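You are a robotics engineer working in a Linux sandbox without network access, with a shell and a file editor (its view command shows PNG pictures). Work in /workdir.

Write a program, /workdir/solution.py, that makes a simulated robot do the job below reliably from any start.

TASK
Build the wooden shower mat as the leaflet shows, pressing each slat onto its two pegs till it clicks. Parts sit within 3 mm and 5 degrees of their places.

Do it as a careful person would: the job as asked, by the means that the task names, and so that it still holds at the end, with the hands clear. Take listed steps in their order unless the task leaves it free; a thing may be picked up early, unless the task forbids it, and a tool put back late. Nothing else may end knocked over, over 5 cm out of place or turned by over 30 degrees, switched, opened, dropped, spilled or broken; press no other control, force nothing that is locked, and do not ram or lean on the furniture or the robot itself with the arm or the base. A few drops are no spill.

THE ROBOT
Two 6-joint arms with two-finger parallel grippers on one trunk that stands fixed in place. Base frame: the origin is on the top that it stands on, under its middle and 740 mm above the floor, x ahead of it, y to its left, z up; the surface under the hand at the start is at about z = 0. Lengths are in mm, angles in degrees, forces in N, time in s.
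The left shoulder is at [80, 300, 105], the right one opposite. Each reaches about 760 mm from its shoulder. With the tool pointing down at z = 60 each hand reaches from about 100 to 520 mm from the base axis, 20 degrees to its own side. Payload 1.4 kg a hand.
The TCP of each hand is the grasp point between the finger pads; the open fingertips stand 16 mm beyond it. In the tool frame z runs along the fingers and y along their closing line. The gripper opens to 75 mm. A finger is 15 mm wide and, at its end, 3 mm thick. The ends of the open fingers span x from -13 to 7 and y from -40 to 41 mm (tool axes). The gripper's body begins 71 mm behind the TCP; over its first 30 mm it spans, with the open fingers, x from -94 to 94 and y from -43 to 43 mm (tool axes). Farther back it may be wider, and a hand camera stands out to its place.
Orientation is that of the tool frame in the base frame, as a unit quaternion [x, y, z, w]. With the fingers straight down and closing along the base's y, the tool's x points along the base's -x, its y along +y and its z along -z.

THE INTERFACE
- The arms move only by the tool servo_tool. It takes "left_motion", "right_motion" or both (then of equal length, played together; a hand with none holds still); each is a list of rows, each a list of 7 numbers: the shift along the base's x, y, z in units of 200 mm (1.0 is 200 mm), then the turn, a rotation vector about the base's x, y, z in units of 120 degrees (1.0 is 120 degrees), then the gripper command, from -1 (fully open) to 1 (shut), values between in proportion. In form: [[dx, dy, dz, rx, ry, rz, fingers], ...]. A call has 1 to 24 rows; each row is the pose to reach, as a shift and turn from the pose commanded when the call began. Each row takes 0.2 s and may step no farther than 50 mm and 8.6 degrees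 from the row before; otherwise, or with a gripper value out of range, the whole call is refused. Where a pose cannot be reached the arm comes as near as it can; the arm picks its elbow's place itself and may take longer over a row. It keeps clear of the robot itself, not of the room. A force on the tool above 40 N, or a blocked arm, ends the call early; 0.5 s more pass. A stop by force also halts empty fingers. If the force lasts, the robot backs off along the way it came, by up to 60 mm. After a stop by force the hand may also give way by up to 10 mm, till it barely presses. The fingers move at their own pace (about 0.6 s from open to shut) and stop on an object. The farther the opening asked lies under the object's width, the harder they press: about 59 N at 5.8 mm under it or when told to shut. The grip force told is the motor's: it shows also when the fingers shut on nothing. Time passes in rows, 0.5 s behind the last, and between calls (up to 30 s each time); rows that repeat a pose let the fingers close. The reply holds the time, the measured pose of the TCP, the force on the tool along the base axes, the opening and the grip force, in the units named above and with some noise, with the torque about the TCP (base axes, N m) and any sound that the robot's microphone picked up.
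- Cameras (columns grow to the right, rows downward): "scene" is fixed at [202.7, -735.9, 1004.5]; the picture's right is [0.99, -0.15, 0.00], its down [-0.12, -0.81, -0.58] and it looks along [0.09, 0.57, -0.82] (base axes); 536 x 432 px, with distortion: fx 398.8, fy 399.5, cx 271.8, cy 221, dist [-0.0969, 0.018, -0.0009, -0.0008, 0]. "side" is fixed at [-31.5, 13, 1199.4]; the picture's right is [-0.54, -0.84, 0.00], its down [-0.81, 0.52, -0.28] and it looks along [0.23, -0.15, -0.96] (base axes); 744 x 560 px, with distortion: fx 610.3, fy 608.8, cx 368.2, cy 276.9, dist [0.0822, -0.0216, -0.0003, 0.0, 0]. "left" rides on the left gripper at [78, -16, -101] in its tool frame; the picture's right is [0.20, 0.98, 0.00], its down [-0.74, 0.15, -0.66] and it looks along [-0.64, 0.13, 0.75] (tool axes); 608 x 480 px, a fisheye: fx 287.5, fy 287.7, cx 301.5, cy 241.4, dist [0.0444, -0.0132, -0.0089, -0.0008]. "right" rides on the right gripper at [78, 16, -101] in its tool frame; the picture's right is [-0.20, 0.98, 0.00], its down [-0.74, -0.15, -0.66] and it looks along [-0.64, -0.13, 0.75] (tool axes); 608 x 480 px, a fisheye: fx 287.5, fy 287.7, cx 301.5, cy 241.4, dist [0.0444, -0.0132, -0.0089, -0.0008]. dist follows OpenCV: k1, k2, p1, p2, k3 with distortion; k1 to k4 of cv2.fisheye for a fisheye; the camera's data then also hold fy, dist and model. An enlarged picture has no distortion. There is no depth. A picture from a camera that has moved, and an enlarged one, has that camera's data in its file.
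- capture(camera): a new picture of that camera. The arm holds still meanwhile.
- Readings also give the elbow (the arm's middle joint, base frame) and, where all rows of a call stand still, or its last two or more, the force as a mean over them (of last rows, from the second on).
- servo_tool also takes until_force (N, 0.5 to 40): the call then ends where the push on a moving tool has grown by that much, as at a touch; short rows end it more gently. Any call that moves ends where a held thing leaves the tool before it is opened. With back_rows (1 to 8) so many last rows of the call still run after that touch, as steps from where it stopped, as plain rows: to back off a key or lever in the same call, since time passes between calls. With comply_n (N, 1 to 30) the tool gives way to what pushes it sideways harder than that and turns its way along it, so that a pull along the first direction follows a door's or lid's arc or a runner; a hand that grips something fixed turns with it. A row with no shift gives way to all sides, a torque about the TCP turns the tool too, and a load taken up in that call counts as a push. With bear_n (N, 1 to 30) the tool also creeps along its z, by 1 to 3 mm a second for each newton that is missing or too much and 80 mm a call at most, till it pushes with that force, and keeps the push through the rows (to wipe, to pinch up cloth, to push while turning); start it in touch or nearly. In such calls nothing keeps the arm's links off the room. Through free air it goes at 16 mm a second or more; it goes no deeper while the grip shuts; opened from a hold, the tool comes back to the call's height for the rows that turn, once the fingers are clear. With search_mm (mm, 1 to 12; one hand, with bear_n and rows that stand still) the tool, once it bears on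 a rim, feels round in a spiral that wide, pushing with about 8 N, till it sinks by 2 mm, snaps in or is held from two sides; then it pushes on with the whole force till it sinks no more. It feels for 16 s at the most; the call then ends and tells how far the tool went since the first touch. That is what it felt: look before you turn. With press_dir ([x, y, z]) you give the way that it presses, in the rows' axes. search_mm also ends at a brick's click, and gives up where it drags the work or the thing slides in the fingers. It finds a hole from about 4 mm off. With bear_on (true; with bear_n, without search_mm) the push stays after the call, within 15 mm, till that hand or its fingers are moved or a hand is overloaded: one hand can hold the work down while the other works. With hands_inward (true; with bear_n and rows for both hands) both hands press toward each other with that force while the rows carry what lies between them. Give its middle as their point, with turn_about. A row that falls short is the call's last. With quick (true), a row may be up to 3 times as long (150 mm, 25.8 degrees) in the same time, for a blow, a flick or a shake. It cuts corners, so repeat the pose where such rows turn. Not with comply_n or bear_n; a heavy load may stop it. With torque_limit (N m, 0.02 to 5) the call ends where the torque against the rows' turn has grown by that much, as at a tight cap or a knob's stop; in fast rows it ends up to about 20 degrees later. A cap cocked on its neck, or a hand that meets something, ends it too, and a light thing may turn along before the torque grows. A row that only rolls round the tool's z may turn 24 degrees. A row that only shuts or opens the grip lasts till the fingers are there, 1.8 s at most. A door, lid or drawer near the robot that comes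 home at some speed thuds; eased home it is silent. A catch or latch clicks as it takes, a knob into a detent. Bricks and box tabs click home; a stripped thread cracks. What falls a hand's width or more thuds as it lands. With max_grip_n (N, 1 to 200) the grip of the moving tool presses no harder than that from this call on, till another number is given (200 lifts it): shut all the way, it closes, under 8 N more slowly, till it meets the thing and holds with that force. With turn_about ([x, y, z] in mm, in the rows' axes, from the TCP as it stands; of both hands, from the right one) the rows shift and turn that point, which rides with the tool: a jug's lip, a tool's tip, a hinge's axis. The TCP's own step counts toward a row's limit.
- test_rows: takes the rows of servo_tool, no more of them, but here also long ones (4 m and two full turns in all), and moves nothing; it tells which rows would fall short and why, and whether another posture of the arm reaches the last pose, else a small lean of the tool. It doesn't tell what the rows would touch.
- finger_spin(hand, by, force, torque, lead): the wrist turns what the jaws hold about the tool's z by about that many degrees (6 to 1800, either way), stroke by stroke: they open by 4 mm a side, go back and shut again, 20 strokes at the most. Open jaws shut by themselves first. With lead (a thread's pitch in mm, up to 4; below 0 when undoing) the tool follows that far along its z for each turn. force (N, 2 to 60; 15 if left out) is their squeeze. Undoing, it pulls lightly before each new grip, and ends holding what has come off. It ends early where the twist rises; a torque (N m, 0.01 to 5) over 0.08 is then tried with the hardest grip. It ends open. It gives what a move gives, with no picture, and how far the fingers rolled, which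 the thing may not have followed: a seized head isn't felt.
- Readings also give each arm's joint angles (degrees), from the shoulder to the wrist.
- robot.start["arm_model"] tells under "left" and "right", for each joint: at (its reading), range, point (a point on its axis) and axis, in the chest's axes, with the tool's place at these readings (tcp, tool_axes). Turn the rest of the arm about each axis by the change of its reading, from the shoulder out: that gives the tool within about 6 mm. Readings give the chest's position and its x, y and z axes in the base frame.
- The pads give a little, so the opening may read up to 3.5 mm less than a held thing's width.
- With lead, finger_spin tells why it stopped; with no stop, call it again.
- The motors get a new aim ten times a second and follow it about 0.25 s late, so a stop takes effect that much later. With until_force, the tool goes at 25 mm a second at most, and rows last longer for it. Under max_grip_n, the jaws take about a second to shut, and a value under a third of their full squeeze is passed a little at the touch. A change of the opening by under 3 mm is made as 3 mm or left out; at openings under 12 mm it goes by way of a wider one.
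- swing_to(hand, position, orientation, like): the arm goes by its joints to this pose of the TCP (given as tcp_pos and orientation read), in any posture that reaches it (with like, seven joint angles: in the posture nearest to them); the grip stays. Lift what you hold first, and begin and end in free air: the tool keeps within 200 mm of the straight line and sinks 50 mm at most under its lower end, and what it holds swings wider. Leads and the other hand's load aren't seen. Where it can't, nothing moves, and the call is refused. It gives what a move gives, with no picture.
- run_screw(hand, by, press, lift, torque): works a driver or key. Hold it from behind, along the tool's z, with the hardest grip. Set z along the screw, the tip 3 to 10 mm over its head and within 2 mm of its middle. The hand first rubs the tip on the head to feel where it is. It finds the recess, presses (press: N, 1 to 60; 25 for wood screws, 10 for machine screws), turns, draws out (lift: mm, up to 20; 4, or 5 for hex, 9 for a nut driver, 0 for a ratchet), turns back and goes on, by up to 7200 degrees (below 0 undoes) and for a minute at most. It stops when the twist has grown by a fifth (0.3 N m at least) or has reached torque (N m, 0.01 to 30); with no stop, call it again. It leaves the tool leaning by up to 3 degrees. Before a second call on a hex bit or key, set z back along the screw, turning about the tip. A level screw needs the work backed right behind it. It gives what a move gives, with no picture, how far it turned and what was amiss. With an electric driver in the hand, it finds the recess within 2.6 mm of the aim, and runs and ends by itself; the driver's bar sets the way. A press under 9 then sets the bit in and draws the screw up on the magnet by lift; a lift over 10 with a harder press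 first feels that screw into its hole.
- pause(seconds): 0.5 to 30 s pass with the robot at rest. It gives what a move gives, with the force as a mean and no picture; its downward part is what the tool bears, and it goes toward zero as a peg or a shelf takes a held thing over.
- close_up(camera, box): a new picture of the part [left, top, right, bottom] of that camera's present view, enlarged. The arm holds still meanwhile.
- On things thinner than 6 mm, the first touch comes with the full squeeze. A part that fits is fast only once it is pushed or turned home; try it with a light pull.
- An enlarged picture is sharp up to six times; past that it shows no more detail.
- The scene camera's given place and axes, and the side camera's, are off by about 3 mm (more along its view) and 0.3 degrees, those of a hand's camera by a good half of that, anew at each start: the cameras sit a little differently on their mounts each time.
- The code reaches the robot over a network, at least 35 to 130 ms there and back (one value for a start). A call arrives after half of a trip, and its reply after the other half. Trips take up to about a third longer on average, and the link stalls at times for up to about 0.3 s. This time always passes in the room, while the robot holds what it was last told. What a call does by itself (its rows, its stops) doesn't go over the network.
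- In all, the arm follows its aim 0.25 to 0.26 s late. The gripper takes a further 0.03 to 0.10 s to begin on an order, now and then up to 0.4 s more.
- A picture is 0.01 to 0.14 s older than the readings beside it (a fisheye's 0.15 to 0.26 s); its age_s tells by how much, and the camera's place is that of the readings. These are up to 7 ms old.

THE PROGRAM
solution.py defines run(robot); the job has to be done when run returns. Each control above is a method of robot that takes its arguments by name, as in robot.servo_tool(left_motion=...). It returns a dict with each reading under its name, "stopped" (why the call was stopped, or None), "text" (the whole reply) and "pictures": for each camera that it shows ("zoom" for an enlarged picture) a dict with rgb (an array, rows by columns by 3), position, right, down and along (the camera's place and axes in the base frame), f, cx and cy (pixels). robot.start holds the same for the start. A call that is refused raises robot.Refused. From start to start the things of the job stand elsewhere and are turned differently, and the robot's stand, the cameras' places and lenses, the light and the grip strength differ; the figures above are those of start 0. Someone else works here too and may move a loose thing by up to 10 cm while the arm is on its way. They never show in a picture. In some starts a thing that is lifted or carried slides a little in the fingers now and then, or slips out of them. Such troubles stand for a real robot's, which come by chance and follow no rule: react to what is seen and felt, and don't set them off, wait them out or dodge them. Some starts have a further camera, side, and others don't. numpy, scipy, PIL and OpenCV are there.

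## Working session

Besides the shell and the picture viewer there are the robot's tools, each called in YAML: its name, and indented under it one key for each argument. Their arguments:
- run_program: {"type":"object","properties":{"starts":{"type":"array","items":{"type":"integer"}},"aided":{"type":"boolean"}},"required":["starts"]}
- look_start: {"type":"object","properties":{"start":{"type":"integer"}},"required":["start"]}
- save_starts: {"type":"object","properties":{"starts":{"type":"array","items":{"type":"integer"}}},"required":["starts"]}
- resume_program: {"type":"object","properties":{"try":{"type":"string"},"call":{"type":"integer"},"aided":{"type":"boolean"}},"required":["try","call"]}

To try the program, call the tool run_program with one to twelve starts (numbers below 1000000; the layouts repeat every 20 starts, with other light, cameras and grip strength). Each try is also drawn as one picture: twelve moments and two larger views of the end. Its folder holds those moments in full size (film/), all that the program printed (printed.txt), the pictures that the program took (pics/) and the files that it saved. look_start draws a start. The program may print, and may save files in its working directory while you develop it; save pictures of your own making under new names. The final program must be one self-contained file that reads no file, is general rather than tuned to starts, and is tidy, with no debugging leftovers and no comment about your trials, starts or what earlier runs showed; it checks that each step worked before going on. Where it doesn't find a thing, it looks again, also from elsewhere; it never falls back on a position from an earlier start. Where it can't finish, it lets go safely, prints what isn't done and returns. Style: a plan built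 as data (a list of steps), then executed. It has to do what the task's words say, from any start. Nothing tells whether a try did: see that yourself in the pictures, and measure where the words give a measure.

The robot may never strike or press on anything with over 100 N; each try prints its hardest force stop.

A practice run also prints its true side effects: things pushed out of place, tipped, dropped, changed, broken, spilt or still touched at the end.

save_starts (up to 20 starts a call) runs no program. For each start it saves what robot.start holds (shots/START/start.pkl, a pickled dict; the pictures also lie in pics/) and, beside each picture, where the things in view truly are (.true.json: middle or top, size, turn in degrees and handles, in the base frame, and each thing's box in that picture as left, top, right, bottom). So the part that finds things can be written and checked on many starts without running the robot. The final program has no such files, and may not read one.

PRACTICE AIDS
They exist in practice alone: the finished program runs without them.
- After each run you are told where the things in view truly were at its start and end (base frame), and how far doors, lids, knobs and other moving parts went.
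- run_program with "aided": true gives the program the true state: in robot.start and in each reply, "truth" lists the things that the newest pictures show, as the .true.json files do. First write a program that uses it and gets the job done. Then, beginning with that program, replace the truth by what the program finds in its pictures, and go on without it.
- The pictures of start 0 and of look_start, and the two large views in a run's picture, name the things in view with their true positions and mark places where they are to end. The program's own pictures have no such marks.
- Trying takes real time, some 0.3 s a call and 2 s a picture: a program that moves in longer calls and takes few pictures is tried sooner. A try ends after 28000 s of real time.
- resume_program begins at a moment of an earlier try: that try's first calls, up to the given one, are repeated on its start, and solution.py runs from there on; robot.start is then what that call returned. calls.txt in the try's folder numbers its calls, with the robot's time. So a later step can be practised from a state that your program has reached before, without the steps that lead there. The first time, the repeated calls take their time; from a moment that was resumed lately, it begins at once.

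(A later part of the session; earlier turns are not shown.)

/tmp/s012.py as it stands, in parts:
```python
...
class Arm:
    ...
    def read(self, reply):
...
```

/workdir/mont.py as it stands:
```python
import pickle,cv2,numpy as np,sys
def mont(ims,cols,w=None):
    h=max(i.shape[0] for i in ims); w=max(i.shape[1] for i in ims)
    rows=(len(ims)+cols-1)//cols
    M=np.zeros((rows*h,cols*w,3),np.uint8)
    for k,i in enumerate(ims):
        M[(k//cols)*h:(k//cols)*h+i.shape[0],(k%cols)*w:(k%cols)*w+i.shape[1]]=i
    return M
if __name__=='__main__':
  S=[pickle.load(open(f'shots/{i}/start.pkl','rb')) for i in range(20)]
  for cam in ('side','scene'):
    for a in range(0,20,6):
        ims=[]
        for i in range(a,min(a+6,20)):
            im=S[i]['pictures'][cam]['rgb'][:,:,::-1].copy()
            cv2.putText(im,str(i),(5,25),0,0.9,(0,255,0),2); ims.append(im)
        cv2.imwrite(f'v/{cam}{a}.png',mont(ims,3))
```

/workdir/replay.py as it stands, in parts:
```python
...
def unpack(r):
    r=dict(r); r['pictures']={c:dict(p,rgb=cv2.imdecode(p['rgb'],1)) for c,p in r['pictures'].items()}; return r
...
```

```bash
cd /workdir && head -c 29000 src/f_work.py
```

```text
# ---------------------------------------------------------------- the work

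Step = collections.namedtuple("Step", "colour quarter across")
HOVER = 48.0
CLOSE_UPS = {"middle": ((110, -280, 20), (560, 280, 20)), "left": ((130, 50, 20), (600, 620, 20)),
             "right": ((130, -620, 20), (600, -50, 20))}
OUTLOOKS = [(240, 230, 130, -5), (230, 430, 130, 15), (380, 400, 110, 15), (380, 200, 110, -15), (230, 60, 130, -45)]


class Job:
    """Both arms at the bench, and the things they do there."""

    def __init__(self, robot):
        self.robot, self.bench = robot, Bench()
        self.arms = [Arm(robot, "left"), Arm(robot, "right")]
        self.cameras = {name: View(picture) for name, picture in robot.start["pictures"].items()
                        if name in ("scene", "side")}
        self.seat_strain = functools.cache(
            lambda arm, step, grip: placing(arm, self.place(step), inverse(grasp_pose(*grip)), self.bench)[0])

    def place(self, step):
        return self.bench.grid @ seat_pose(step.quarter, step.across)

    # ------------------------------------------------------------ getting about

    def park(self, arm):
        if not arm.parked:
            rest = pose((110, arm.side * 520, 140), pointing_down(arm.side * 75))
            arm.travel(arm.posture_for(rest)[0], self.bench.overshoot)
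            arm.parked = True

    def go(self, arm, tool):
        for other in self.arms:
            if other is not arm:
                self.park(other)
        arm.travel(arm.posture_for(tool)[0], self.bench.overshoot)

    # ------------------------------------------------------------ looking

    def close_up(self, camera, low, high):
        whole = self.cameras[camera]
        pixels = whole.project(corners(low, high))
        frame = np.clip(np.r_[pixels.min(0), pixels.max(0)].round(), 0, np.tile(whole.rgb.shape[1::-1], 2))
        return View(self.robot.close_up(camera=camera, box=frame.astype(int).tolist())["pictures"]["zoom"])

    def survey(self):
        """Find the grid and the loose slats with the fixed cameras."""
        bench, hidden = self.bench, [one for arm in self.arms for one in arm.boxes()]
        sightings = []
        for camera in self.cameras:
            views = {part: self.close_up(camera, *span) for part, span in CLOSE_UPS.items()}
            grid = bench.find_grid(views["middle"], hidden)
            trace('grid by', camera, None if grid is None else (grid[:3, 3], yaw_of(grid)))  #DBG
            if grid is not None:
                sightings.append((views, grid, views["middle"].camera[2, 2] ** 6))
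        if not sightings:
            raise Setback("the grid was not seen")
        if bench.grid is None:
            bench.grid = flat_pose(*np.average([(*grid[:3, 3], yaw_of(grid)) for _, grid, _ in sightings], axis=0,
                                               weights=[weight for _, _, weight in sightings]))
        for views, grid, _ in sightings:
            bench.register(list(views.values()), grid, hidden)
        for part, centre, half_x, half_y, heights in (("left", (0, 330, 0), 230, 190, (24,)),
                                                      ("right", (0, -330, 0), 230, 190, (24,)),
                                                      ("middle", (-30, 0, 0), 200, 150, (24, 42))):
            bench.search([views[part] for views, _, _ in sightings], apply(bench.grid, centre), half_x, half_y,
                         hidden, heights)

    def look(self, arm, doubt=4.0, unsure=()):
        """A picture from a hand, and whether the things that it shows told where the hand truly is.

        doubt: how far off the hand may be (mm). unsure: boxes that may hide things, but tell nothing.
        """
        bench, view = self.bench, arm.view()
        model = bench.kit() + moved(inverse(bench.grid), bench.loose_boxes() + list(unsure))
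        carried = [box(view.tool @ arm.held.pose, SLAT + (8, 3, 3), "other")] if arm.held else []

        def fit(guess, doubt):
            reaches = [reach for reach in (24, 16, 10, 6, 3) if reach < 3 * doubt]
            return Fit([view], model, guess, (doubt,) * 3 + (doubt / 3,) * 3, carried, reaches, pivot=view.tool[:3, 3])

        best = fit(bench.grid, doubt)
        if best.share < 0.7 and doubt < 10:
            best = max(best, fit(bench.grid, 10), key=lambda one: one.score)
        if best.share < 0.7 and norm(view.tool[:2, 3] - bench.grid[:2, 3]) < 220:
            fits = [fit(guess, 10) for guess in grid_shifts(view, model, bench.grid, carried, 50, 4)]
            best = max(best, *fits, key=lambda one: one.score)
        placed = best.share > 0.55 and best.count > 80
        trace('  look', arm.hand, PICTURE(), best.count, round(best.share, 2), difference(view.tool, bench.grid @ inverse(best.pose) @ view.tool), 'spread', best.spread, '' if placed else 'NOT PLACED'); show(view, best)  #DBG
        if placed:
            view.correct(bench.grid @ inverse(best.pose) @ view.tool)
        view.tint = tint_of(view, bench.grid)
        return view, placed

    def sight(self, arm, doubt=4.0, unsure=()):
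        """Look from a hand that touches nothing, and learn from it how far its readings are off."""
        view, placed = self.look(arm, doubt, unsure)
        if placed:
            arm.learn(view.tool)
        return view, placed

    def acquaint(self, arm):
        """Learn an arm's errors over the grid, whose pattern tells them best."""
        for x, y in ((-50, 100), (-80, 60), (-30, 140)):
            self.go(arm, self.bench.grid @ pose((x, arm.side * y, 115), pointing_down(-arm.side * 35, 5)))
            if arm.adrift:
                arm.feel()
            if self.sight(arm, 12)[1]:
                return
        raise Setback(f"the {arm.hand} hand's camera did not find the grid")

    def look_round(self, arm):
        """Search the hand's surroundings for loose slats."""
        view, _ = self.sight(arm, 10)
        centre = apply(view.tool, (-30, 0, 0))
        over_grid = np.abs(apply(inverse(self.bench.grid), centre)[:2]).max() < 230
        self.bench.search([view], centre, 180, 180, heights=(24, 42) if over_grid else (24,))

    def lacking(self, steps):
        wanted = collections.Counter(step.colour for step in steps)
        return wanted - collections.Counter(slat.colour for slat in self.bench.loose)

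    def seek(self, steps):
        """Look from more and more places until there is a loose slat for each of these steps."""
        for arm in self.arms:
            if self.lacking(steps) and not arm.parked:
                self.park(arm)
                self.survey()
        for x, y, z, yaw in OUTLOOKS:
            for arm in self.arms:
                if self.lacking(steps):
                    self.go(arm, pose((x, arm.side * y, z), pointing_down(arm.side * yaw)))
                    self.look_round(arm)

    # ------------------------------------------------------------ choosing

    def cost(self, grasp, step, failures):
        """Of taking a slat this way to a seat; a grip that doesn't suit the seat can be changed on the way."""
        strain = self.seat_strain(grasp.arm, step, grasp.grip)
        if strain == np.inf:
            strain = 60 + min(self.seat_strain(grasp.arm, step, grip) for grip in GRIPS)
        return grasp.cost + strain + 8 * failures[grasp.arm, grasp.grip]

    def choose(self, steps, failures):
        """The grasp for the first of these steps that leaves good ones for the rest; a slat on the grid first."""
        slats = [slat for slat in self.bench.loose if slat.colour == steps[0].colour]
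        costs, best = np.full((len(steps), len(slats)), 1e3), {}
        for (column, slat), arm in itertools.product(enumerate(slats), self.arms):
            in_the_way = np.abs(apply(inverse(self.bench.grid), slat.pose[:3, 3])[:2]).max() < 165
            for grasp, (row, step) in itertools.product(grasps(arm, slat, self.bench), enumerate(steps)):
                cost = self.cost(grasp, step, failures) - 200 * (in_the_way and row == 0) - (row == 0)
                cost += 200 / slat.evidence
                if cost < costs[row, column]:
                    costs[row, column], best[row, column] = cost, grasp
        for row, column in zip(*linear_sum_assignment(costs)):
            if row == 0 and (row, column) in best:
                return best[row, column]
        raise Setback(f"no {steps[0].colour} slat is within reach")

    # ------------------------------------------------------------ taking a slat

    def find_again(self, grasp, step, failures):
        """Look down on the chosen slat, and choose the grasp anew for how it is seen to lie."""
        arm, before = grasp.arm, grasp.slat
        self.look_round(arm)
        if before in self.bench.loose:
            self.bench.loose.remove(before)
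        choices = [choice for slat in self.bench.loose
                   if slat.colour == step.colour and axis_distance(slat.pose, before.pose) < 20
                   for choice in grasps(arm, slat, self.bench)]
        if not choices:
            raise Setback("the slat is not where it was seen")
        return min(choices, key=lambda choice: self.cost(choice, step, failures)
                   + norm(difference(arm.true_tool(), choice.target(HOVER))) / 30)

    def track(self, arm, slat):
        """Measure hand and slat in one picture."""
        view, _ = self.sight(arm)
        others = moved(self.bench.grid, self.bench.kit()) + self.bench.loose_boxes(slat)
        fit = fit_slat([view], slat.colour, slat.pose, (4, 4, 2, 2, 2, 3), others, (10, 5, 3))
        trace('  track', fit.count, round(fit.share, 2), difference(slat.pose, fit.pose), 'spread', fit.spread); show(view, fit, 's')  #DBG
        if fit.share < 0.55 or fit.count < 40:
            raise Setback("the slat was lost from sight")
        slat.pose = fit.pose

    def fetch(self, grasp, step, failures):
        """Steer the fingers round a slat by the hand's camera, grip it and lift it."""
        arm = grasp.arm
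        self.go(arm, grasp.target(HOVER))
        grasp = self.find_again(grasp, step, failures)
        failures[arm, grasp.grip] += 1
        trace('grasp', arm.hand, grasp.grip, grasp.opening, round(grasp.cost, 1), grasp.slat.pose[:3, 3], 'middle', np.round(arm.middle, 1))  #DBG
        arm.grip(grasp.opening)
        if norm(difference(arm.true_tool(), grasp.target(HOVER))) > 30:
            self.go(arm, grasp.target(HOVER))
            self.track(arm, grasp.slat)
        sideways = min((grasp.opening - SLAT[1]) / 5 + 0.5, 3.0)
        for height, limits in ((20, (5, sideways, 5, 4, 4, 2)), (0, (6, 3.5, 2.8, 4, 4, 3))):
            for _ in range(5):
                arm.glide(grasp.target(height), tries=3)
                self.track(arm, grasp.slat)
                miss = difference(*(inverse(grasp.slat.pose) @ tool for tool in (grasp.target(height), arm.true_tool())))
                trace('at', height, miss)  #DBG
                if np.all(np.abs(miss) < limits):
                    break
            else:
                raise Setback("the fingers did not get round the slat")
        tool = arm.true_tool()
        arm.grip(0)
        self.bench.loose.remove(grasp.slat)
        if not arm.holding():
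            raise Setback("the fingers did not close on the slat")
        arm.held = Slat(step.colour, squared(inverse(tool) @ grasp.slat.pose, np.median(arm.middle or [0])), 100)
        arm.glide(raised(tool, 25), 6.0)

    # ------------------------------------------------------------ putting it in place

    def measure(self, arm, view):
        """Find how the held slat sits in the fingers, where it may have slid; give its pose."""
        held, others = arm.held, moved(self.bench.grid, self.bench.kit()) + self.bench.loose_boxes()

        def fit(guess, doubt, reaches):
            return fit_slat([view], held.colour, view.tool @ guess, doubt, others, reaches)

        best = fit(held.pose, (3, 1.5, 2, 1, 3, 1), (8, 4, 3))
        if best.share < 0.8:
            slides = [pose((0, 0, z), turn((0, pitch, 0))) @ held.pose for z, pitch in ((0, 0), (5, 0), (0, 10), (0, -10))]
            best = max(best, *(fit(guess, (8, 2, 5, 1, 8, 1), (16, 8, 4, 3)) for guess in slides),
                       key=lambda one: one.score)
        trace('  held', best.count, round(best.share, 2), difference(held.pose, inverse(view.tool) @ best.pose), 'spread', best.spread); show(view, best, 'h')  #DBG
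        if best.share < 0.55 or best.count < 40:
            raise Setback("the held slat was not made out")
        held.pose = inverse(view.tool) @ best.pose
        return best.pose

    def steer(self, arm, goal, limits, tries):
        """Bring the held slat to a pose by the hand's camera; tell whether it came within these limits."""
        for _ in range(tries):
            arm.glide(goal @ inverse(arm.held.pose), 3.5, tries=4)
            view, placed = self.sight(arm)
            miss = difference(goal, self.measure(arm, view))
            trace('steer', round(goal[2, 3] - HOME_HEIGHT), miss)  #DBG
            if placed and np.all(np.abs([norm(miss[:2]), miss[2], norm(miss[3:5]), miss[5]]) < limits):
                return True
        return False

    def carry(self, arm, place):
        """Carry the held slat over a place; give that place, turned the way the slat is to go in."""
        for _ in range(2):
            strain, end = placing(arm, place, arm.held.pose, self.bench)
            if strain == np.inf:
                raise Setback("the slat needs another grip")
            above = raised(end @ inverse(arm.held.pose), HOVER)
            if norm(difference(arm.true_tool(), above)) < 40:
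                break
            self.go(arm, above)
            self.measure(arm, self.sight(arm, 10)[0])
        return end

    def height_on_pegs(self, arm, place):
        """How far the higher of the held slat's two holes is above home."""
        view, _ = self.look(arm)
        seen = inverse(place) @ self.measure(arm, view)
        trace('on pegs', difference(np.eye(4), seen), arm.heard)  #DBG
        return seen[2, 3] + PEG_OFFSET * abs(seen[2, 0])

    def thread(self, arm, place):
        """Set the held slat's holes on the pegs with a light push; give the joints' angles for home."""
        for _ in range(4):
            self.steer(arm, raised(place, 24), (4, 5, 3, 2), 3)
            self.steer(arm, raised(place, 14), (1.3, 3.5, 2, 0.8), 4)
            arm.heard = ""
            home = arm.chain.solve(place @ inverse(arm.held.pose), arm.angles, arm.error, 1.0)[0]
            arm.follow([arm.angles + arm.step_toward(raised(place, 6) @ inverse(arm.held.pose))], 3.0)
            led = arm.commanded()
            for force in (5, 10):
                arm.bear(led, force)
                if "snap" in arm.heard or self.height_on_pegs(arm, place) < 5:
                    return home
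            arm.drive([(home, 10.0)])
        raise Setback("the slat did not go onto its pegs")

    def press(self, arm, home):
        """Press harder and harder until the slat clicks, then ease off."""
        for force in (12, 16, 20, 24, 27, 30, 33, 35, 37):
            if "snap" in arm.heard or arm.force > 34:
                break
            arm.bear(home, force)
        trace('pressed', force, arm.heard)  #DBG
        arm.drive([(home, 12.0)])
        return "snap" in arm.heard

    def let_go(self, arm, place):
        """Open the fingers a little and lift them straight off a slat that lies at this place."""
        tool, arm.held = place @ inverse(arm.held.pose), None
        arm.grip(SLAT[1] + 6)
        arm.glide(raised(tool, 15), 5.0)
        arm.glide(raised(tool, HOVER), 12.0)

    def inspect(self, arm, colour, place):
        """The slat that the hand sees at the place where it was let go, or None."""
        view, _ = self.sight(arm, unsure=[box(place, SLAT + 4, "other")])
        others = moved(self.bench.grid, self.bench.kit()) + self.bench.loose_boxes()
        fit = fit_slat([view], colour, place, (3, 3, 3, 2, 2, 2), others, (8, 4, 3))
        trace('inspect', fit.count, round(fit.share, 2), difference(place, fit.pose)); show(view, fit, 'i')  #DBG
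        return Slat(colour, fit.pose, fit.score) if fit.share > 0.55 and fit.count > 40 else None

    def seat(self, arm, step):
        """Carry the held slat to its seat, press it home and check that it sits there."""
        place = self.carry(arm, self.place(step))
        clicked = self.press(arm, self.thread(arm, place))
        arm.middle.append(finger_middle(arm.held.pose))
        self.let_go(arm, place)
        slat = self.inspect(arm, step.colour, place)
        miss = difference(place, slat.pose) if slat else np.full(6, np.inf)
        if not clicked or norm(miss[:2]) > 4 or abs(miss[2]) > 6 or norm(miss[3:]) > 4:
            self.bench.loose += [slat] if slat else []
            raise Setback("the slat does not sit right" if clicked else "the slat did not click")
        self.bench.seated.append((seat_pose(step.quarter, step.across), step.colour))

    def free_place(self, arm):
        """A clear place on the board where the arm can lay down what it holds and take it up again."""
        choices = []
        for x, y, yaw in itertools.product((-80, -40, 0, 40, 80), (205, 250, 300, 350), range(0, 180, 30)):
            place = self.bench.grid @ flat_pose(x, arm.side * y, BOARD_TOP + SLAT[2] / 2, yaw)
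            rim = apply(place, list(itertools.product(np.linspace(-70, 70, 8), (-20, 0, 20), (-3,))))
            room = distance_to(moved(self.bench.grid, stop_model() + grid_model()) + self.bench.loose_boxes(), rim)
            if room > 8:
                choices.append((20 * np.exp(-room / 10) + norm(place[:2, 3] - arm.tool[:2, 3]) / 100, place))
        choices = [(cost + placing(arm, place, arm.held.pose, self.bench)[0], place)
                   for cost, place in sorted(choices, key=lambda choice: choice[0])[:30]]
        if not choices:
            raise Setback("the board has no free place")
        return min(choices, key=lambda choice: choice[0])[1]

    def set_down(self, arm):
        colour = arm.held.colour
        place = self.carry(arm, self.free_place(arm))
        self.steer(arm, raised(place, 15), (5, 4, 4, 4), 2)
        arm.glide(raised(place, -1) @ inverse(arm.held.pose))
        self.let_go(arm, place)
        self.bench.loose.append(self.inspect(arm, colour, place) or Slat(colour, place, 30))

    # ------------------------------------------------------------ a whole step

    def recover(self):
        """After a setback, bring the hands back to empty and clear, and see where things now lie."""
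        for arm in self.arms:
            if not arm.parked:
                if not (arm.held and arm.holding()):
                    arm.held = None
                    arm.grip(arm.opening or max(arm.gap + 6, 50))
                arm.glide(raised(arm.true_tool(), max(90 - arm.true_tool()[2, 3], 0)), 8.0)
                if arm.lessons and not arm.held:
                    self.look_round(arm)
                if arm.lessons and arm.adrift:
                    self.acquaint(arm)
                if arm.held:
                    self.set_down(arm)

    def get_ready(self):
        for arm in self.arms:
            self.park(arm)
        self.survey()
        for arm in self.arms:
            self.acquaint(arm)

    def perform(self, steps, failures):
        """Do the first of these steps, which are all that are left of one colour."""
        if not all(arm.lessons for arm in self.arms):
            self.get_ready()
        if self.lacking(steps):
            self.seek(steps)
        grasp = self.choose(steps, failures)
        self.fetch(grasp, steps[0], failures)
        self.seat(grasp.arm, steps[0])

    def attempt(self, steps):
        """Try the first of these steps until it is done or the tries are used up; tell whether it is done."""
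        failures = collections.Counter()
        for number in range(8):
            try:
                if number:
                    self.recover()
                self.perform(steps, failures)
                return True
            except (Setback, self.robot.Refused) as setback:
                trace('SETBACK', setback)  #DBG
                print(f"{describe(steps[0])}: {setback}")
        return False

    def finish(self):
        """Lay down anything that is held, and take the hands away."""
        for action, arm in itertools.product((self.set_down, self.park), self.arms):
            for _ in range(2):
                try:
                    if action == self.park or (arm.held and arm.holding()):
                        action(arm)
                except (Setback, self.robot.Refused) as setback:
                    print(f"clearing the {arm.hand} hand: {setback}")


def describe(step):
    return f"{step.colour} slat, {('far left', 'near left', 'near right', 'far right')[step.quarter]}"


# The leaflet's steps: in each quarter of the grid, from its middle outward, a cream, an orange and a brown slat.
PLAN = [Step("cream", 0, 26), Step("cream", 1, 26), Step("cream", 2, 26), Step("cream", 3, 26),
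        Step("orange", 3, 76), Step("orange", 2, 76), Step("orange", 1, 76), Step("orange", 0, 76),
        Step("brown", 0, 126), Step("brown", 1, 126), Step("brown", 2, 126), Step("brown", 3, 126)]


def run(robot):
    job, left = Job(robot), list(PLAN)
    while left and job.attempt([step for step in left if step.colour == left[0].colour]):
        trace('DONE', left[0])  #DBG
        left.pop(0)
    job.finish()
    print("Not done: " + "; ".join(map(describe, left)) if left else "All twelve slats clicked home.")
```

```bash
cd /workdir && cat src/dbg_head.py src/dbg_tail.py replay.py tr.sh sub.py dev.py; ls runs; ./tr.sh 012_start0 012_start9
```

```text
import pickle, time, os, traceback
np.set_printoptions(precision=1, suppress=True, linewidth=220)
_T = {'n': 0, 'pic': 0, 'out': None, 'show': None, 't0': time.time()}
def PICTURE(): return 'c%d' % _T['n']
def trace(*a):
    if _T['out'] is None: _T['out'] = open('trace.txt', 'w')
    print('%4d' % _T['n'], *a, file=_T['out'], flush=True)
def show(view, fit, tag=''):
    if _T['show']: _T['show'](view, fit, tag)
def extra(reply):
    known = ('clock', 'left', 'right', 'chest')
    return [l for l in reply['text'].split('\n') if not l.startswith(known) or 'short' in l or 'reach' in l] or ''


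class Rec:
    def __init__(s, robot): s.robot = robot; s.log = [('start', {}, s.pack(robot.start))]; s.start = robot.start; s.Refused = robot.Refused
    def pack(s, r):
        r = dict(r); r['pictures'] = {c: dict(p, rgb=cv2.imencode('.png', p['rgb'], [cv2.IMWRITE_PNG_COMPRESSION, 1])[1]) for c, p in r['pictures'].items()}
        return r
    def __getattr__(s, n):
        def f(**k):
            _T['n'] += 1
            try: r = getattr(s.robot, n)(**k)
            except s.Refused as e:
                s.log.append((n, k, str(e))); raise
            s.log.append((n, k, s.pack(r))); return r
        return f
_run = run
def run(robot):
    robot = Rec(robot)
    try: _run(robot)
    finally:
        trace('real', round(time.time() - _T['t0']), 'cpu', round(time.process_time()))
        pickle.dump(robot.log, open('log.pkl', 'wb'))
"""python replay.py RUN [first last]: run the present source on the logged replies; draws fits of calls first..last into v/r/"""
import sys,pickle,glob,os,shutil
for f in ['src/a_geom.py','src/dbg_head.py']+sorted(glob.glob('src/[b-z]_*.py')): exec(compile(open('/workdir/'+f).read(),f,'exec'))
src=open('/workdir/dev.py').read(); exec(src[src.index('def draw'):src.index('def handviews')])
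def unpack(r):
    r=dict(r); r['pictures']={c:dict(p,rgb=cv2.imdecode(p['rgb'],1)) for c,p in r['pictures'].items()}; return r
class Refused(Exception): pass
class End(BaseException): pass
class Replay:
    Refused=Refused
    def __init__(s,run,last=10**9): s.log=pickle.load(open(f'/workdir/runs/{run}/log.pkl','rb')); s.start=unpack(s.log[0][2]); s.last=last
    def __getattr__(s,n):
        def f(**k):
            _T['n']+=1
            if _T['n']>min(s.last,len(s.log)-1): raise End('end')
            m,_,r=s.log[_T['n']]
            if m!=n: raise End(f'diverged at {_T["n"]}: {n} / {m}')
            if isinstance(r,str): raise Refused(r)
            return unpack(r)
        return f
if __name__=='__main__':
    first,last=(int(a) for a in sys.argv[2:4]) if len(sys.argv)>2 else (10**9,10**9)
    shutil.rmtree('v/r',ignore_errors=True); os.makedirs('v/r')
    def sh(view,fit,tag):
        if _T['n']>=first: cv2.imwrite(f"v/r/{_T['n']}{tag}.png",draw(view,fit))
    _T['show']=sh; _T['out']=open('v/replay.txt','w')
    try: run(Replay(sys.argv[1],last))
    except End as e: print(e)
#!/bin/bash
# tr.sh RUN : one line per slat
python - "$@" <<'P'
import sys,re
for run in sys.argv[1:]:
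    print('==',run); line=''
    for l in open(f'/workdir/runs/{run}/trace.txt'):
        n=l[:4].strip(); t=l[5:].rstrip(); nums=lambda s:[float(x) for x in re.findall(r'-?\d+\.?\d*',s)]
        if t.startswith('grasp'): line+=f"{n} {t[6]}{t[t.index('('):t.index(')')+1].replace(' ','')}{t[t.index(')')+2:t.index(')')+4]} "
        elif t.startswith('at '): line+='a' if t.startswith('at 20') else 'g'
        elif t.startswith('steer'): v=nums(t); line+=(' s' if v[0]>20 else f' {(v[1]**2+v[2]**2)**.5:.1f}')
        elif t.startswith('on pegs'): v=nums(t); line+=f' P({v[0]:.0f},{v[1]:.0f},{v[2]:.0f})'
        elif t.startswith('pressed'): line+=' F'+t[8:]
        elif t.startswith('inspect'): v=nums(t); line+=f' I({v[1]},{(v[2]**2+v[3]**2)**.5:.1f},{v[4]:.1f})'
        elif 'NOT PLACED' in t: line+=f' NP{n}'
        elif t.startswith('  held'):
            v=nums(t)
            if v[1]<0.8 or max(map(abs,v[2:8]))>3: line+=f' H{n}({v[0]:.0f},{v[1]}:{v[2]:.0f},{v[4]:.0f},{v[6]:.0f})'
        elif t.startswith('SETBACK'): print(line,'!!',n,t[8:70]); line=''
        elif t.startswith('DONE'): print(line,t[18:21],t.split('=')[2][0]); line=''
        elif t.startswith('real'): print(line,n,t)
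P
def sub(f,a,b):
    f='/workdir/src/'+f; s=open(f).read(); assert s.count(a)==1,(f,a,s.count(a)); open(f,'w').write(s.replace(a,b))
def between(f,a,z,b):
    f='/workdir/src/'+f; s=open(f).read(); assert s.count(a)==1,(f,a,s.count(a)); i=s.index(a); j=s.index(z,i+1); open(f,'w').write(s[:i]+b+s[j:])
import pickle,glob,sys,json,time
for f in sorted(glob.glob('/workdir/src/[a-z]_*.py')): exec(compile(open(f).read(),f,'exec'))
trace=show=lambda *a:None
from mont import mont
np.set_printoptions(precision=2,suppress=True,linewidth=170)
def rd(r,hand): return pose(r[hand+'_tcp_pos'],Rotation.from_quat(r[hand+'_orientation']).as_matrix())
def draw(view,fit,k=0,z=2,gamma=0.7):
    im=(255*(view.rgb/255.)**gamma).astype(np.uint8)[:,:,::-1].copy()
    im[view.clear==0]=(im[view.clear==0]*0.7).astype(np.uint8)+np.uint8([50,0,0])
    im=cv2.resize(im,None,fx=z,fy=z,interpolation=cv2.INTER_CUBIC)
    for f in (fit if isinstance(fit,list) else [fit]):
        e=f.edges[k]; n0=sum(len(x.points) for x in f.edges[:k]); m=f.misses[n0:n0+len(e.points)]
        for p,a in zip(e.pixels,m):
            c=(0,255,0) if abs(a)<0.7 else (0,255,255) if abs(a)<1.5 else (0,0,255)
            cv2.circle(im,(int(round((p[0]+.5)*z-.5)),int(round((p[1]+.5)*z-.5))),1,c,-1)
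    return im
def handviews(log,hand):
    last=None
    for i,(n,k,r) in enumerate(log):
        if hand+'_tcp_pos' in r: last=r
        if n in('capture','close_up') and k['camera']==hand and last is not None:
            yield i,last,View(list(r['pictures'].values())[0],rd(last,hand),last[hand+'_finger_gap'])
002_start0
003_start0
004_start0
005_start0
006_start0
007_start0
008_start1
008_start2
009_start0
009_start10
009_start11
009_start12
009_start17
009_start18
009_start5
009_start6
009_start9
010_start0
011_start0
012_start0
012_start9
== 012_start0
18 r(0,15)58 ag s 0.8 P(-0,0,2) F20 snap I(0.99,1.2,2.9) cre 0
55 l(0,0)58 ag H68(119,0.95:-2,0,0) s 0.9 P(1,0,3) F20 snap I(0.99,0.1,1.7) cre 1
90 l(0,8)58 aggg H107(100,0.99:0,3,-2) s 1.4 1.2 P(0,0,1) F16 snap I(0.95,0.6,1.8) cre 2
133 r(0,0)58 ag s 0.8 P(-0,0,4) F16 snap I(0.85,1.1,5.2) cre 3
166 r(-26,22)58 aaaag !! 190 stopped in row 11 (right hand): the held thing left the tool; 
199 r(13,-15)58 ag !! 210 stopped in row 9 (right hand): the held thing left the tool; t
219 r(0,15)58 ag s 1.7 1.5 0.7 F12 snap I(0.87,1.1,2.0) ora 3
256 r(0,8)58 ag s 0.6 P(0,-1,4) F16 snap I(0.88,1.4,2.3) ora 2
289 l(13,0)58 ag s 1.0 1.3 1.9 0.7 P(-1,-2,9) P(-1,-1,8) s 1.0 P(-0,4,11) P(-0,4,11) s 1.5 0.6 P(0,-0,3) F24 snap I(1.0,0.4,2.3) ora 1
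373 l(0,15)58 ag s s s 6.8 3.7 0.1 H421(96,0.95:0,2,-5) 1.0 P(0,0,3) F20 snap I(0.99,0.8,2.9) ora 0
433 l(0,15)58 aag s 1.6 1.6 0.9 P(3,-2,6) P(3,-2,6) s 3.6 9.3 1.3 P(2,-1,6) P(2,-1,6) s s 1.8 2.9 2.1 2.3 P(3,-1,6) P(3,-1,6) s s 0.6 0.2 3.2 1.4 P(-1,-0,-0) F16 snap I(0.93,0.4,1.8) bro 0
576 l(0,0)58 ag H595(75,0.77:0,0,1) s H600(74,0.63:-0,0,-0) 0.9 H602(60,0.57:1,-0,-0) 1.0 H605(84,0.66:0,-4,-2) P(2,-0,5) H607(82,0.66:0,-1,-1) P(1,-0,5) H613(86,0.77:-1,6,3) s s s H623(94,0.75:-0,-1,1) 0.9 H628(69,0.57:1,-4,3) 1.2 H633(79,0.68:0,-3,3) 1.3 H637(79,0.69:1,6,-6) 1.7 H640(83,0.71:-1,-3,-2) P(1,-0,5) H642(80,0.66:-0,-0,-0) P(1,-0,5) H648(99,0.78:-1,4,3) s H653(68,0.65:1,-6,4) 1.3 H658(87,0.75:-0,5,-4) 1.0 H663(76,0.63:-0,6,-6) 2.5 H668(88,0.73:-0,-6,5) 2.8 H671(79,0.67:1,-2,-2) P(1,-0,4) H673(80,0.71:-0,-1,-0) P(1,-0,3) H679(100,0.79:-0,1,3) s s H688(76,0.61:-0,-0,-0) 1.1 H691(91,0.73:0,-2,-0) P(-1,-2,8) H693(93,0.76:0,0,0) P(-1,-2,8) !! 694 the slat did not go onto its pegs
 1.9 I(1.0,1.1,-1.9)710 l(13,0)58 ag s 1.6 H736(87,0.78:-0,-0,0) 0.2 H741(65,0.71:0,-1,1) 3.0 3.1 P(1,4,8) H751(90,0.76:-0,-2,2) P(0,5,10) H756(99,0.84:0,3,-1) s H761(78,0.68:-0,-5,4) 0.6 H765(95,0.79:0,4,-3) 1.5 H769(80,0.69:-0,0,-0) 0.8 H772(87,0.76:-0,-4,-4) P(-1,0,5) H774(78,0.69:0,0,-1) P(-1,-0,4) H780(79,0.75:-0,5,4) s s 0.5 H792(63,0.72:0,-7,2) P(2,-2,16) H794(49,0.75:4,-1,-2) P(5,-2,17) H800(88,0.77:-4,6,0) s s 0.9 H813(60,0.74:-0,-2,-3) P(4,-1,11) H815(81,0.76:-0,-7,6) P(4,-1,18) !! 816 the slat did not go onto its pegs
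 H820(123,1.0:1,11,-7) 0.8 I(1.0,0.9,-1.8)832 l(0,8)58 ag H844(105,0.84:0,3,0) H849(91,0.71:-4,2,-1) s H854(96,0.73:0,1,-0) s H859(84,0.74:4,-4,0) 5.1 H861(73,0.62:-3,-1,2) 2.8 H864(85,0.77:4,-4,1) 5.6 H869(91,0.76:-2,-1,3) 0.5 H872(79,0.63:1,6,-2) P(-1,-0,2) F16 snap I(0.67,7.4,-0.2) !! 878 the slat does not sit right
886 r(0,8)52 ag !! 896 the fingers did not close on the slat
901 r(0,15)52 aagg !! 916 the fingers did not close on the slat
 !! 921 the slat is not where it was seen
 !! 934 the slat is not where it was seen
947 l(26,0)47 aa !! 962 the slat was lost from sight
 964 real 3174 cpu 204
== 012_start9
20 l(-13,15)58 ag H32(83,1.0:9,-1,-1) s 1.1 P(-1,-1,3) F16 snap I(0.98,1.5,3.6) cre 0
53 l(0,15)58  !! 54 the arm fell short
63 l(-13,15)58 ag !! 74 stopped in row 5 (left hand): the held thing left the tool; th
83 l(13,15)58 ag !! 91 stopped in row 6 (left hand): the held thing left the tool; th
100 l(0,22)58 ag s 1.8 1.3 0.6 P(1,1,2) F30 snap I(0.98,0.9,1.6) cre 1
140 r(0,0)58 ag H153(100,0.98:0,-1,0) s 0.4 P(-4,-3,9) P(-4,-3,9) s 1.0 P(0,1,2) F16 snap I(0.96,0.6,1.6) cre 2
189 r(0,8)58 aag s s 0.9 P(1,-1,3) F20 snap I(1.0,0.9,3.5) cre 3
235 r(0,8)58 ag s s 1.1 1.6 1.6 2.3 P(-1,0,2) F16 snap I(0.95,0.6,0.4) ora 3
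289 r(0,0)58 ag s 1.4 1.1 P(3,2,10) P(3,2,11) s 1.2 P(-2,-1,9) P(-2,-1,9) s 0.1 P(3,2,10) P(3,2,10) s 0.6 P(4,3,10) P(4,3,11) !! 360 the slat did not go onto its pegs
 H363(110,0.99:-0,3,-0) 1.8 I(1.0,3.7,-0.2)375 r(0,8)58 ag !! 385 the slat slipped out
390 r(13,8)58 ag s 1.5 1.3 0.8 P(-1,0,2) F16 snap I(1.0,1.3,1.4) ora 2
426 l(0,8)58 ag s 0.8 P(-1,-0,6) P(-1,-0,4) F20 snap I(0.89,0.8,3.0) ora 1
461 l(0,15)58 ag s s 1.0 P(-0,0,1) F20 snap I(0.97,0.8,3.3) ora 0
501 l(0,8)58 ag H513(63,0.75:0,-1,0) s 1.0 P(0,-0,1) F20 snap I(0.83,0.6,2.4) bro 0
534 r(0,15)58 ag H546(92,0.86:2,4,0) s H556(109,0.74:8,-7,0) 12.7 H561(130,0.81:-8,5,1) 1.2 H566(120,0.75:-0,0,-0) 2.4 H571(138,0.87:1,-4,2) 2.5 H574(119,0.75:-0,5,1) P(0,1,2) F16 snap I(0.88,1.5,1.8) bro 1
584 r(13,8)58 ag s 0.7 P(2,0,2) F16 snap I(0.92,2.0,0.4) bro 2
 !! 614 the arm fell short
 !! 618 the arm fell short
 !! 620 the arm fell short
 !! 622 the arm fell short
 !! 624 the arm fell short
 !! 626 the arm fell short
 !! 628 the arm fell short
 !! 630 the arm fell short
 632 real 2094 cpu 109
```

```bash
cd /workdir && cat > t13.py <<'E'
import sys; sys.argv=sys.argv[:1]+sys.argv[1:]
exec(open('replay.py').read().split("if __name__")[0])
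from mont import mont
ims=[]
for run,calls in (('012_start0',(588,595,602,736)),('012_start9',(546,556))):
    log=pickle.load(open(f'runs/{run}/log.pkl','rb'))
    for c in calls:
        while log[c][0]!='capture': c-=1
        p=list(unpack(log[c][2])['pictures'].values())[0]
        im=(255*(p['rgb']/255.)**0.7).astype(np.uint8)[90:480,130:480,::-1].copy()
        im=cv2.resize(im,None,fx=1.6,fy=1.6,interpolation=cv2.INTER_CUBIC)
        cv2.putText(im,f'{run} {c}',(5,20),0,0.6,(0,255,0),2); ims.append(im)
cv2.imwrite('v/a.png',np.vstack([np.hstack(ims[:3]),np.hstack(ims[3:])]))
E
python t13.py
```

```text
(no output)
```

View /workdir/v/a.png

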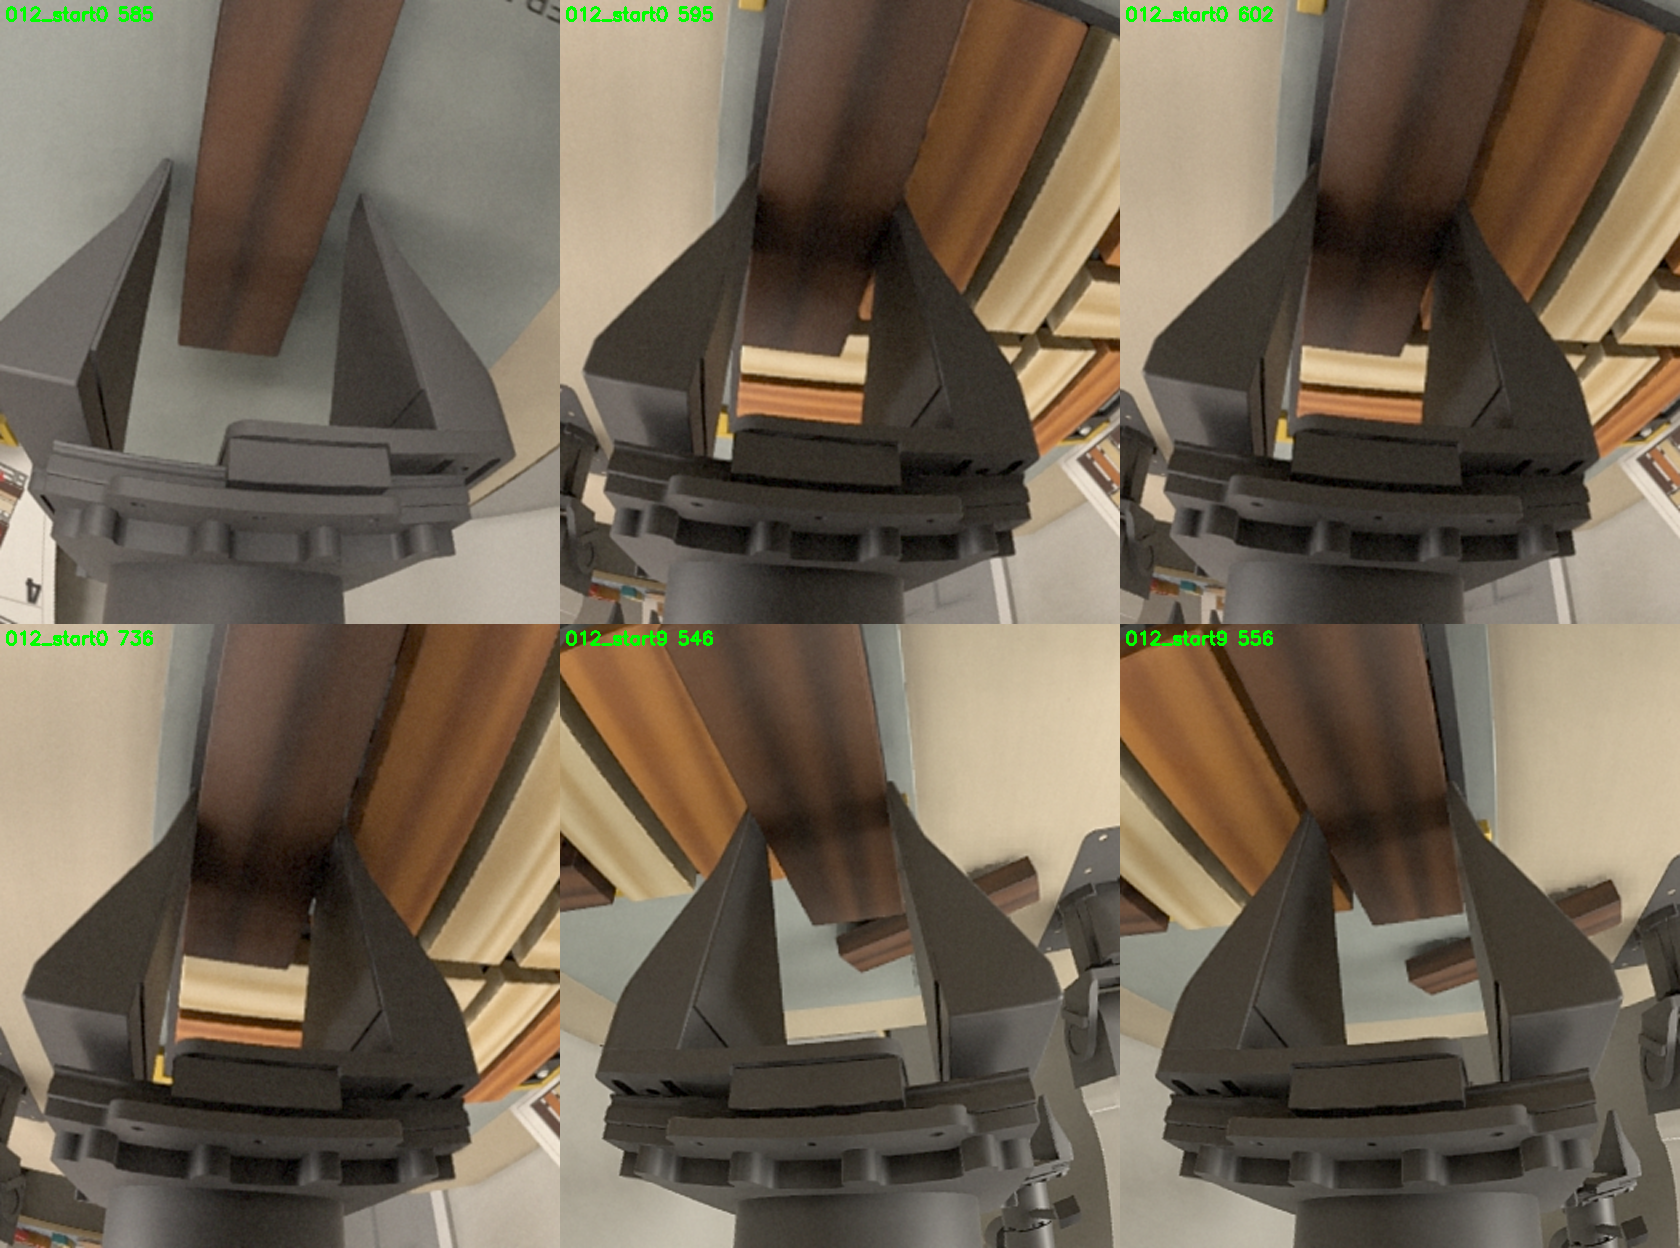

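```bash
cd /workdir && sed -i 's/\[90:480,130:480,::-1\]/[0:230,190:540,::-1]/' t13.py && python t13.py
```

```text
(no output)
```

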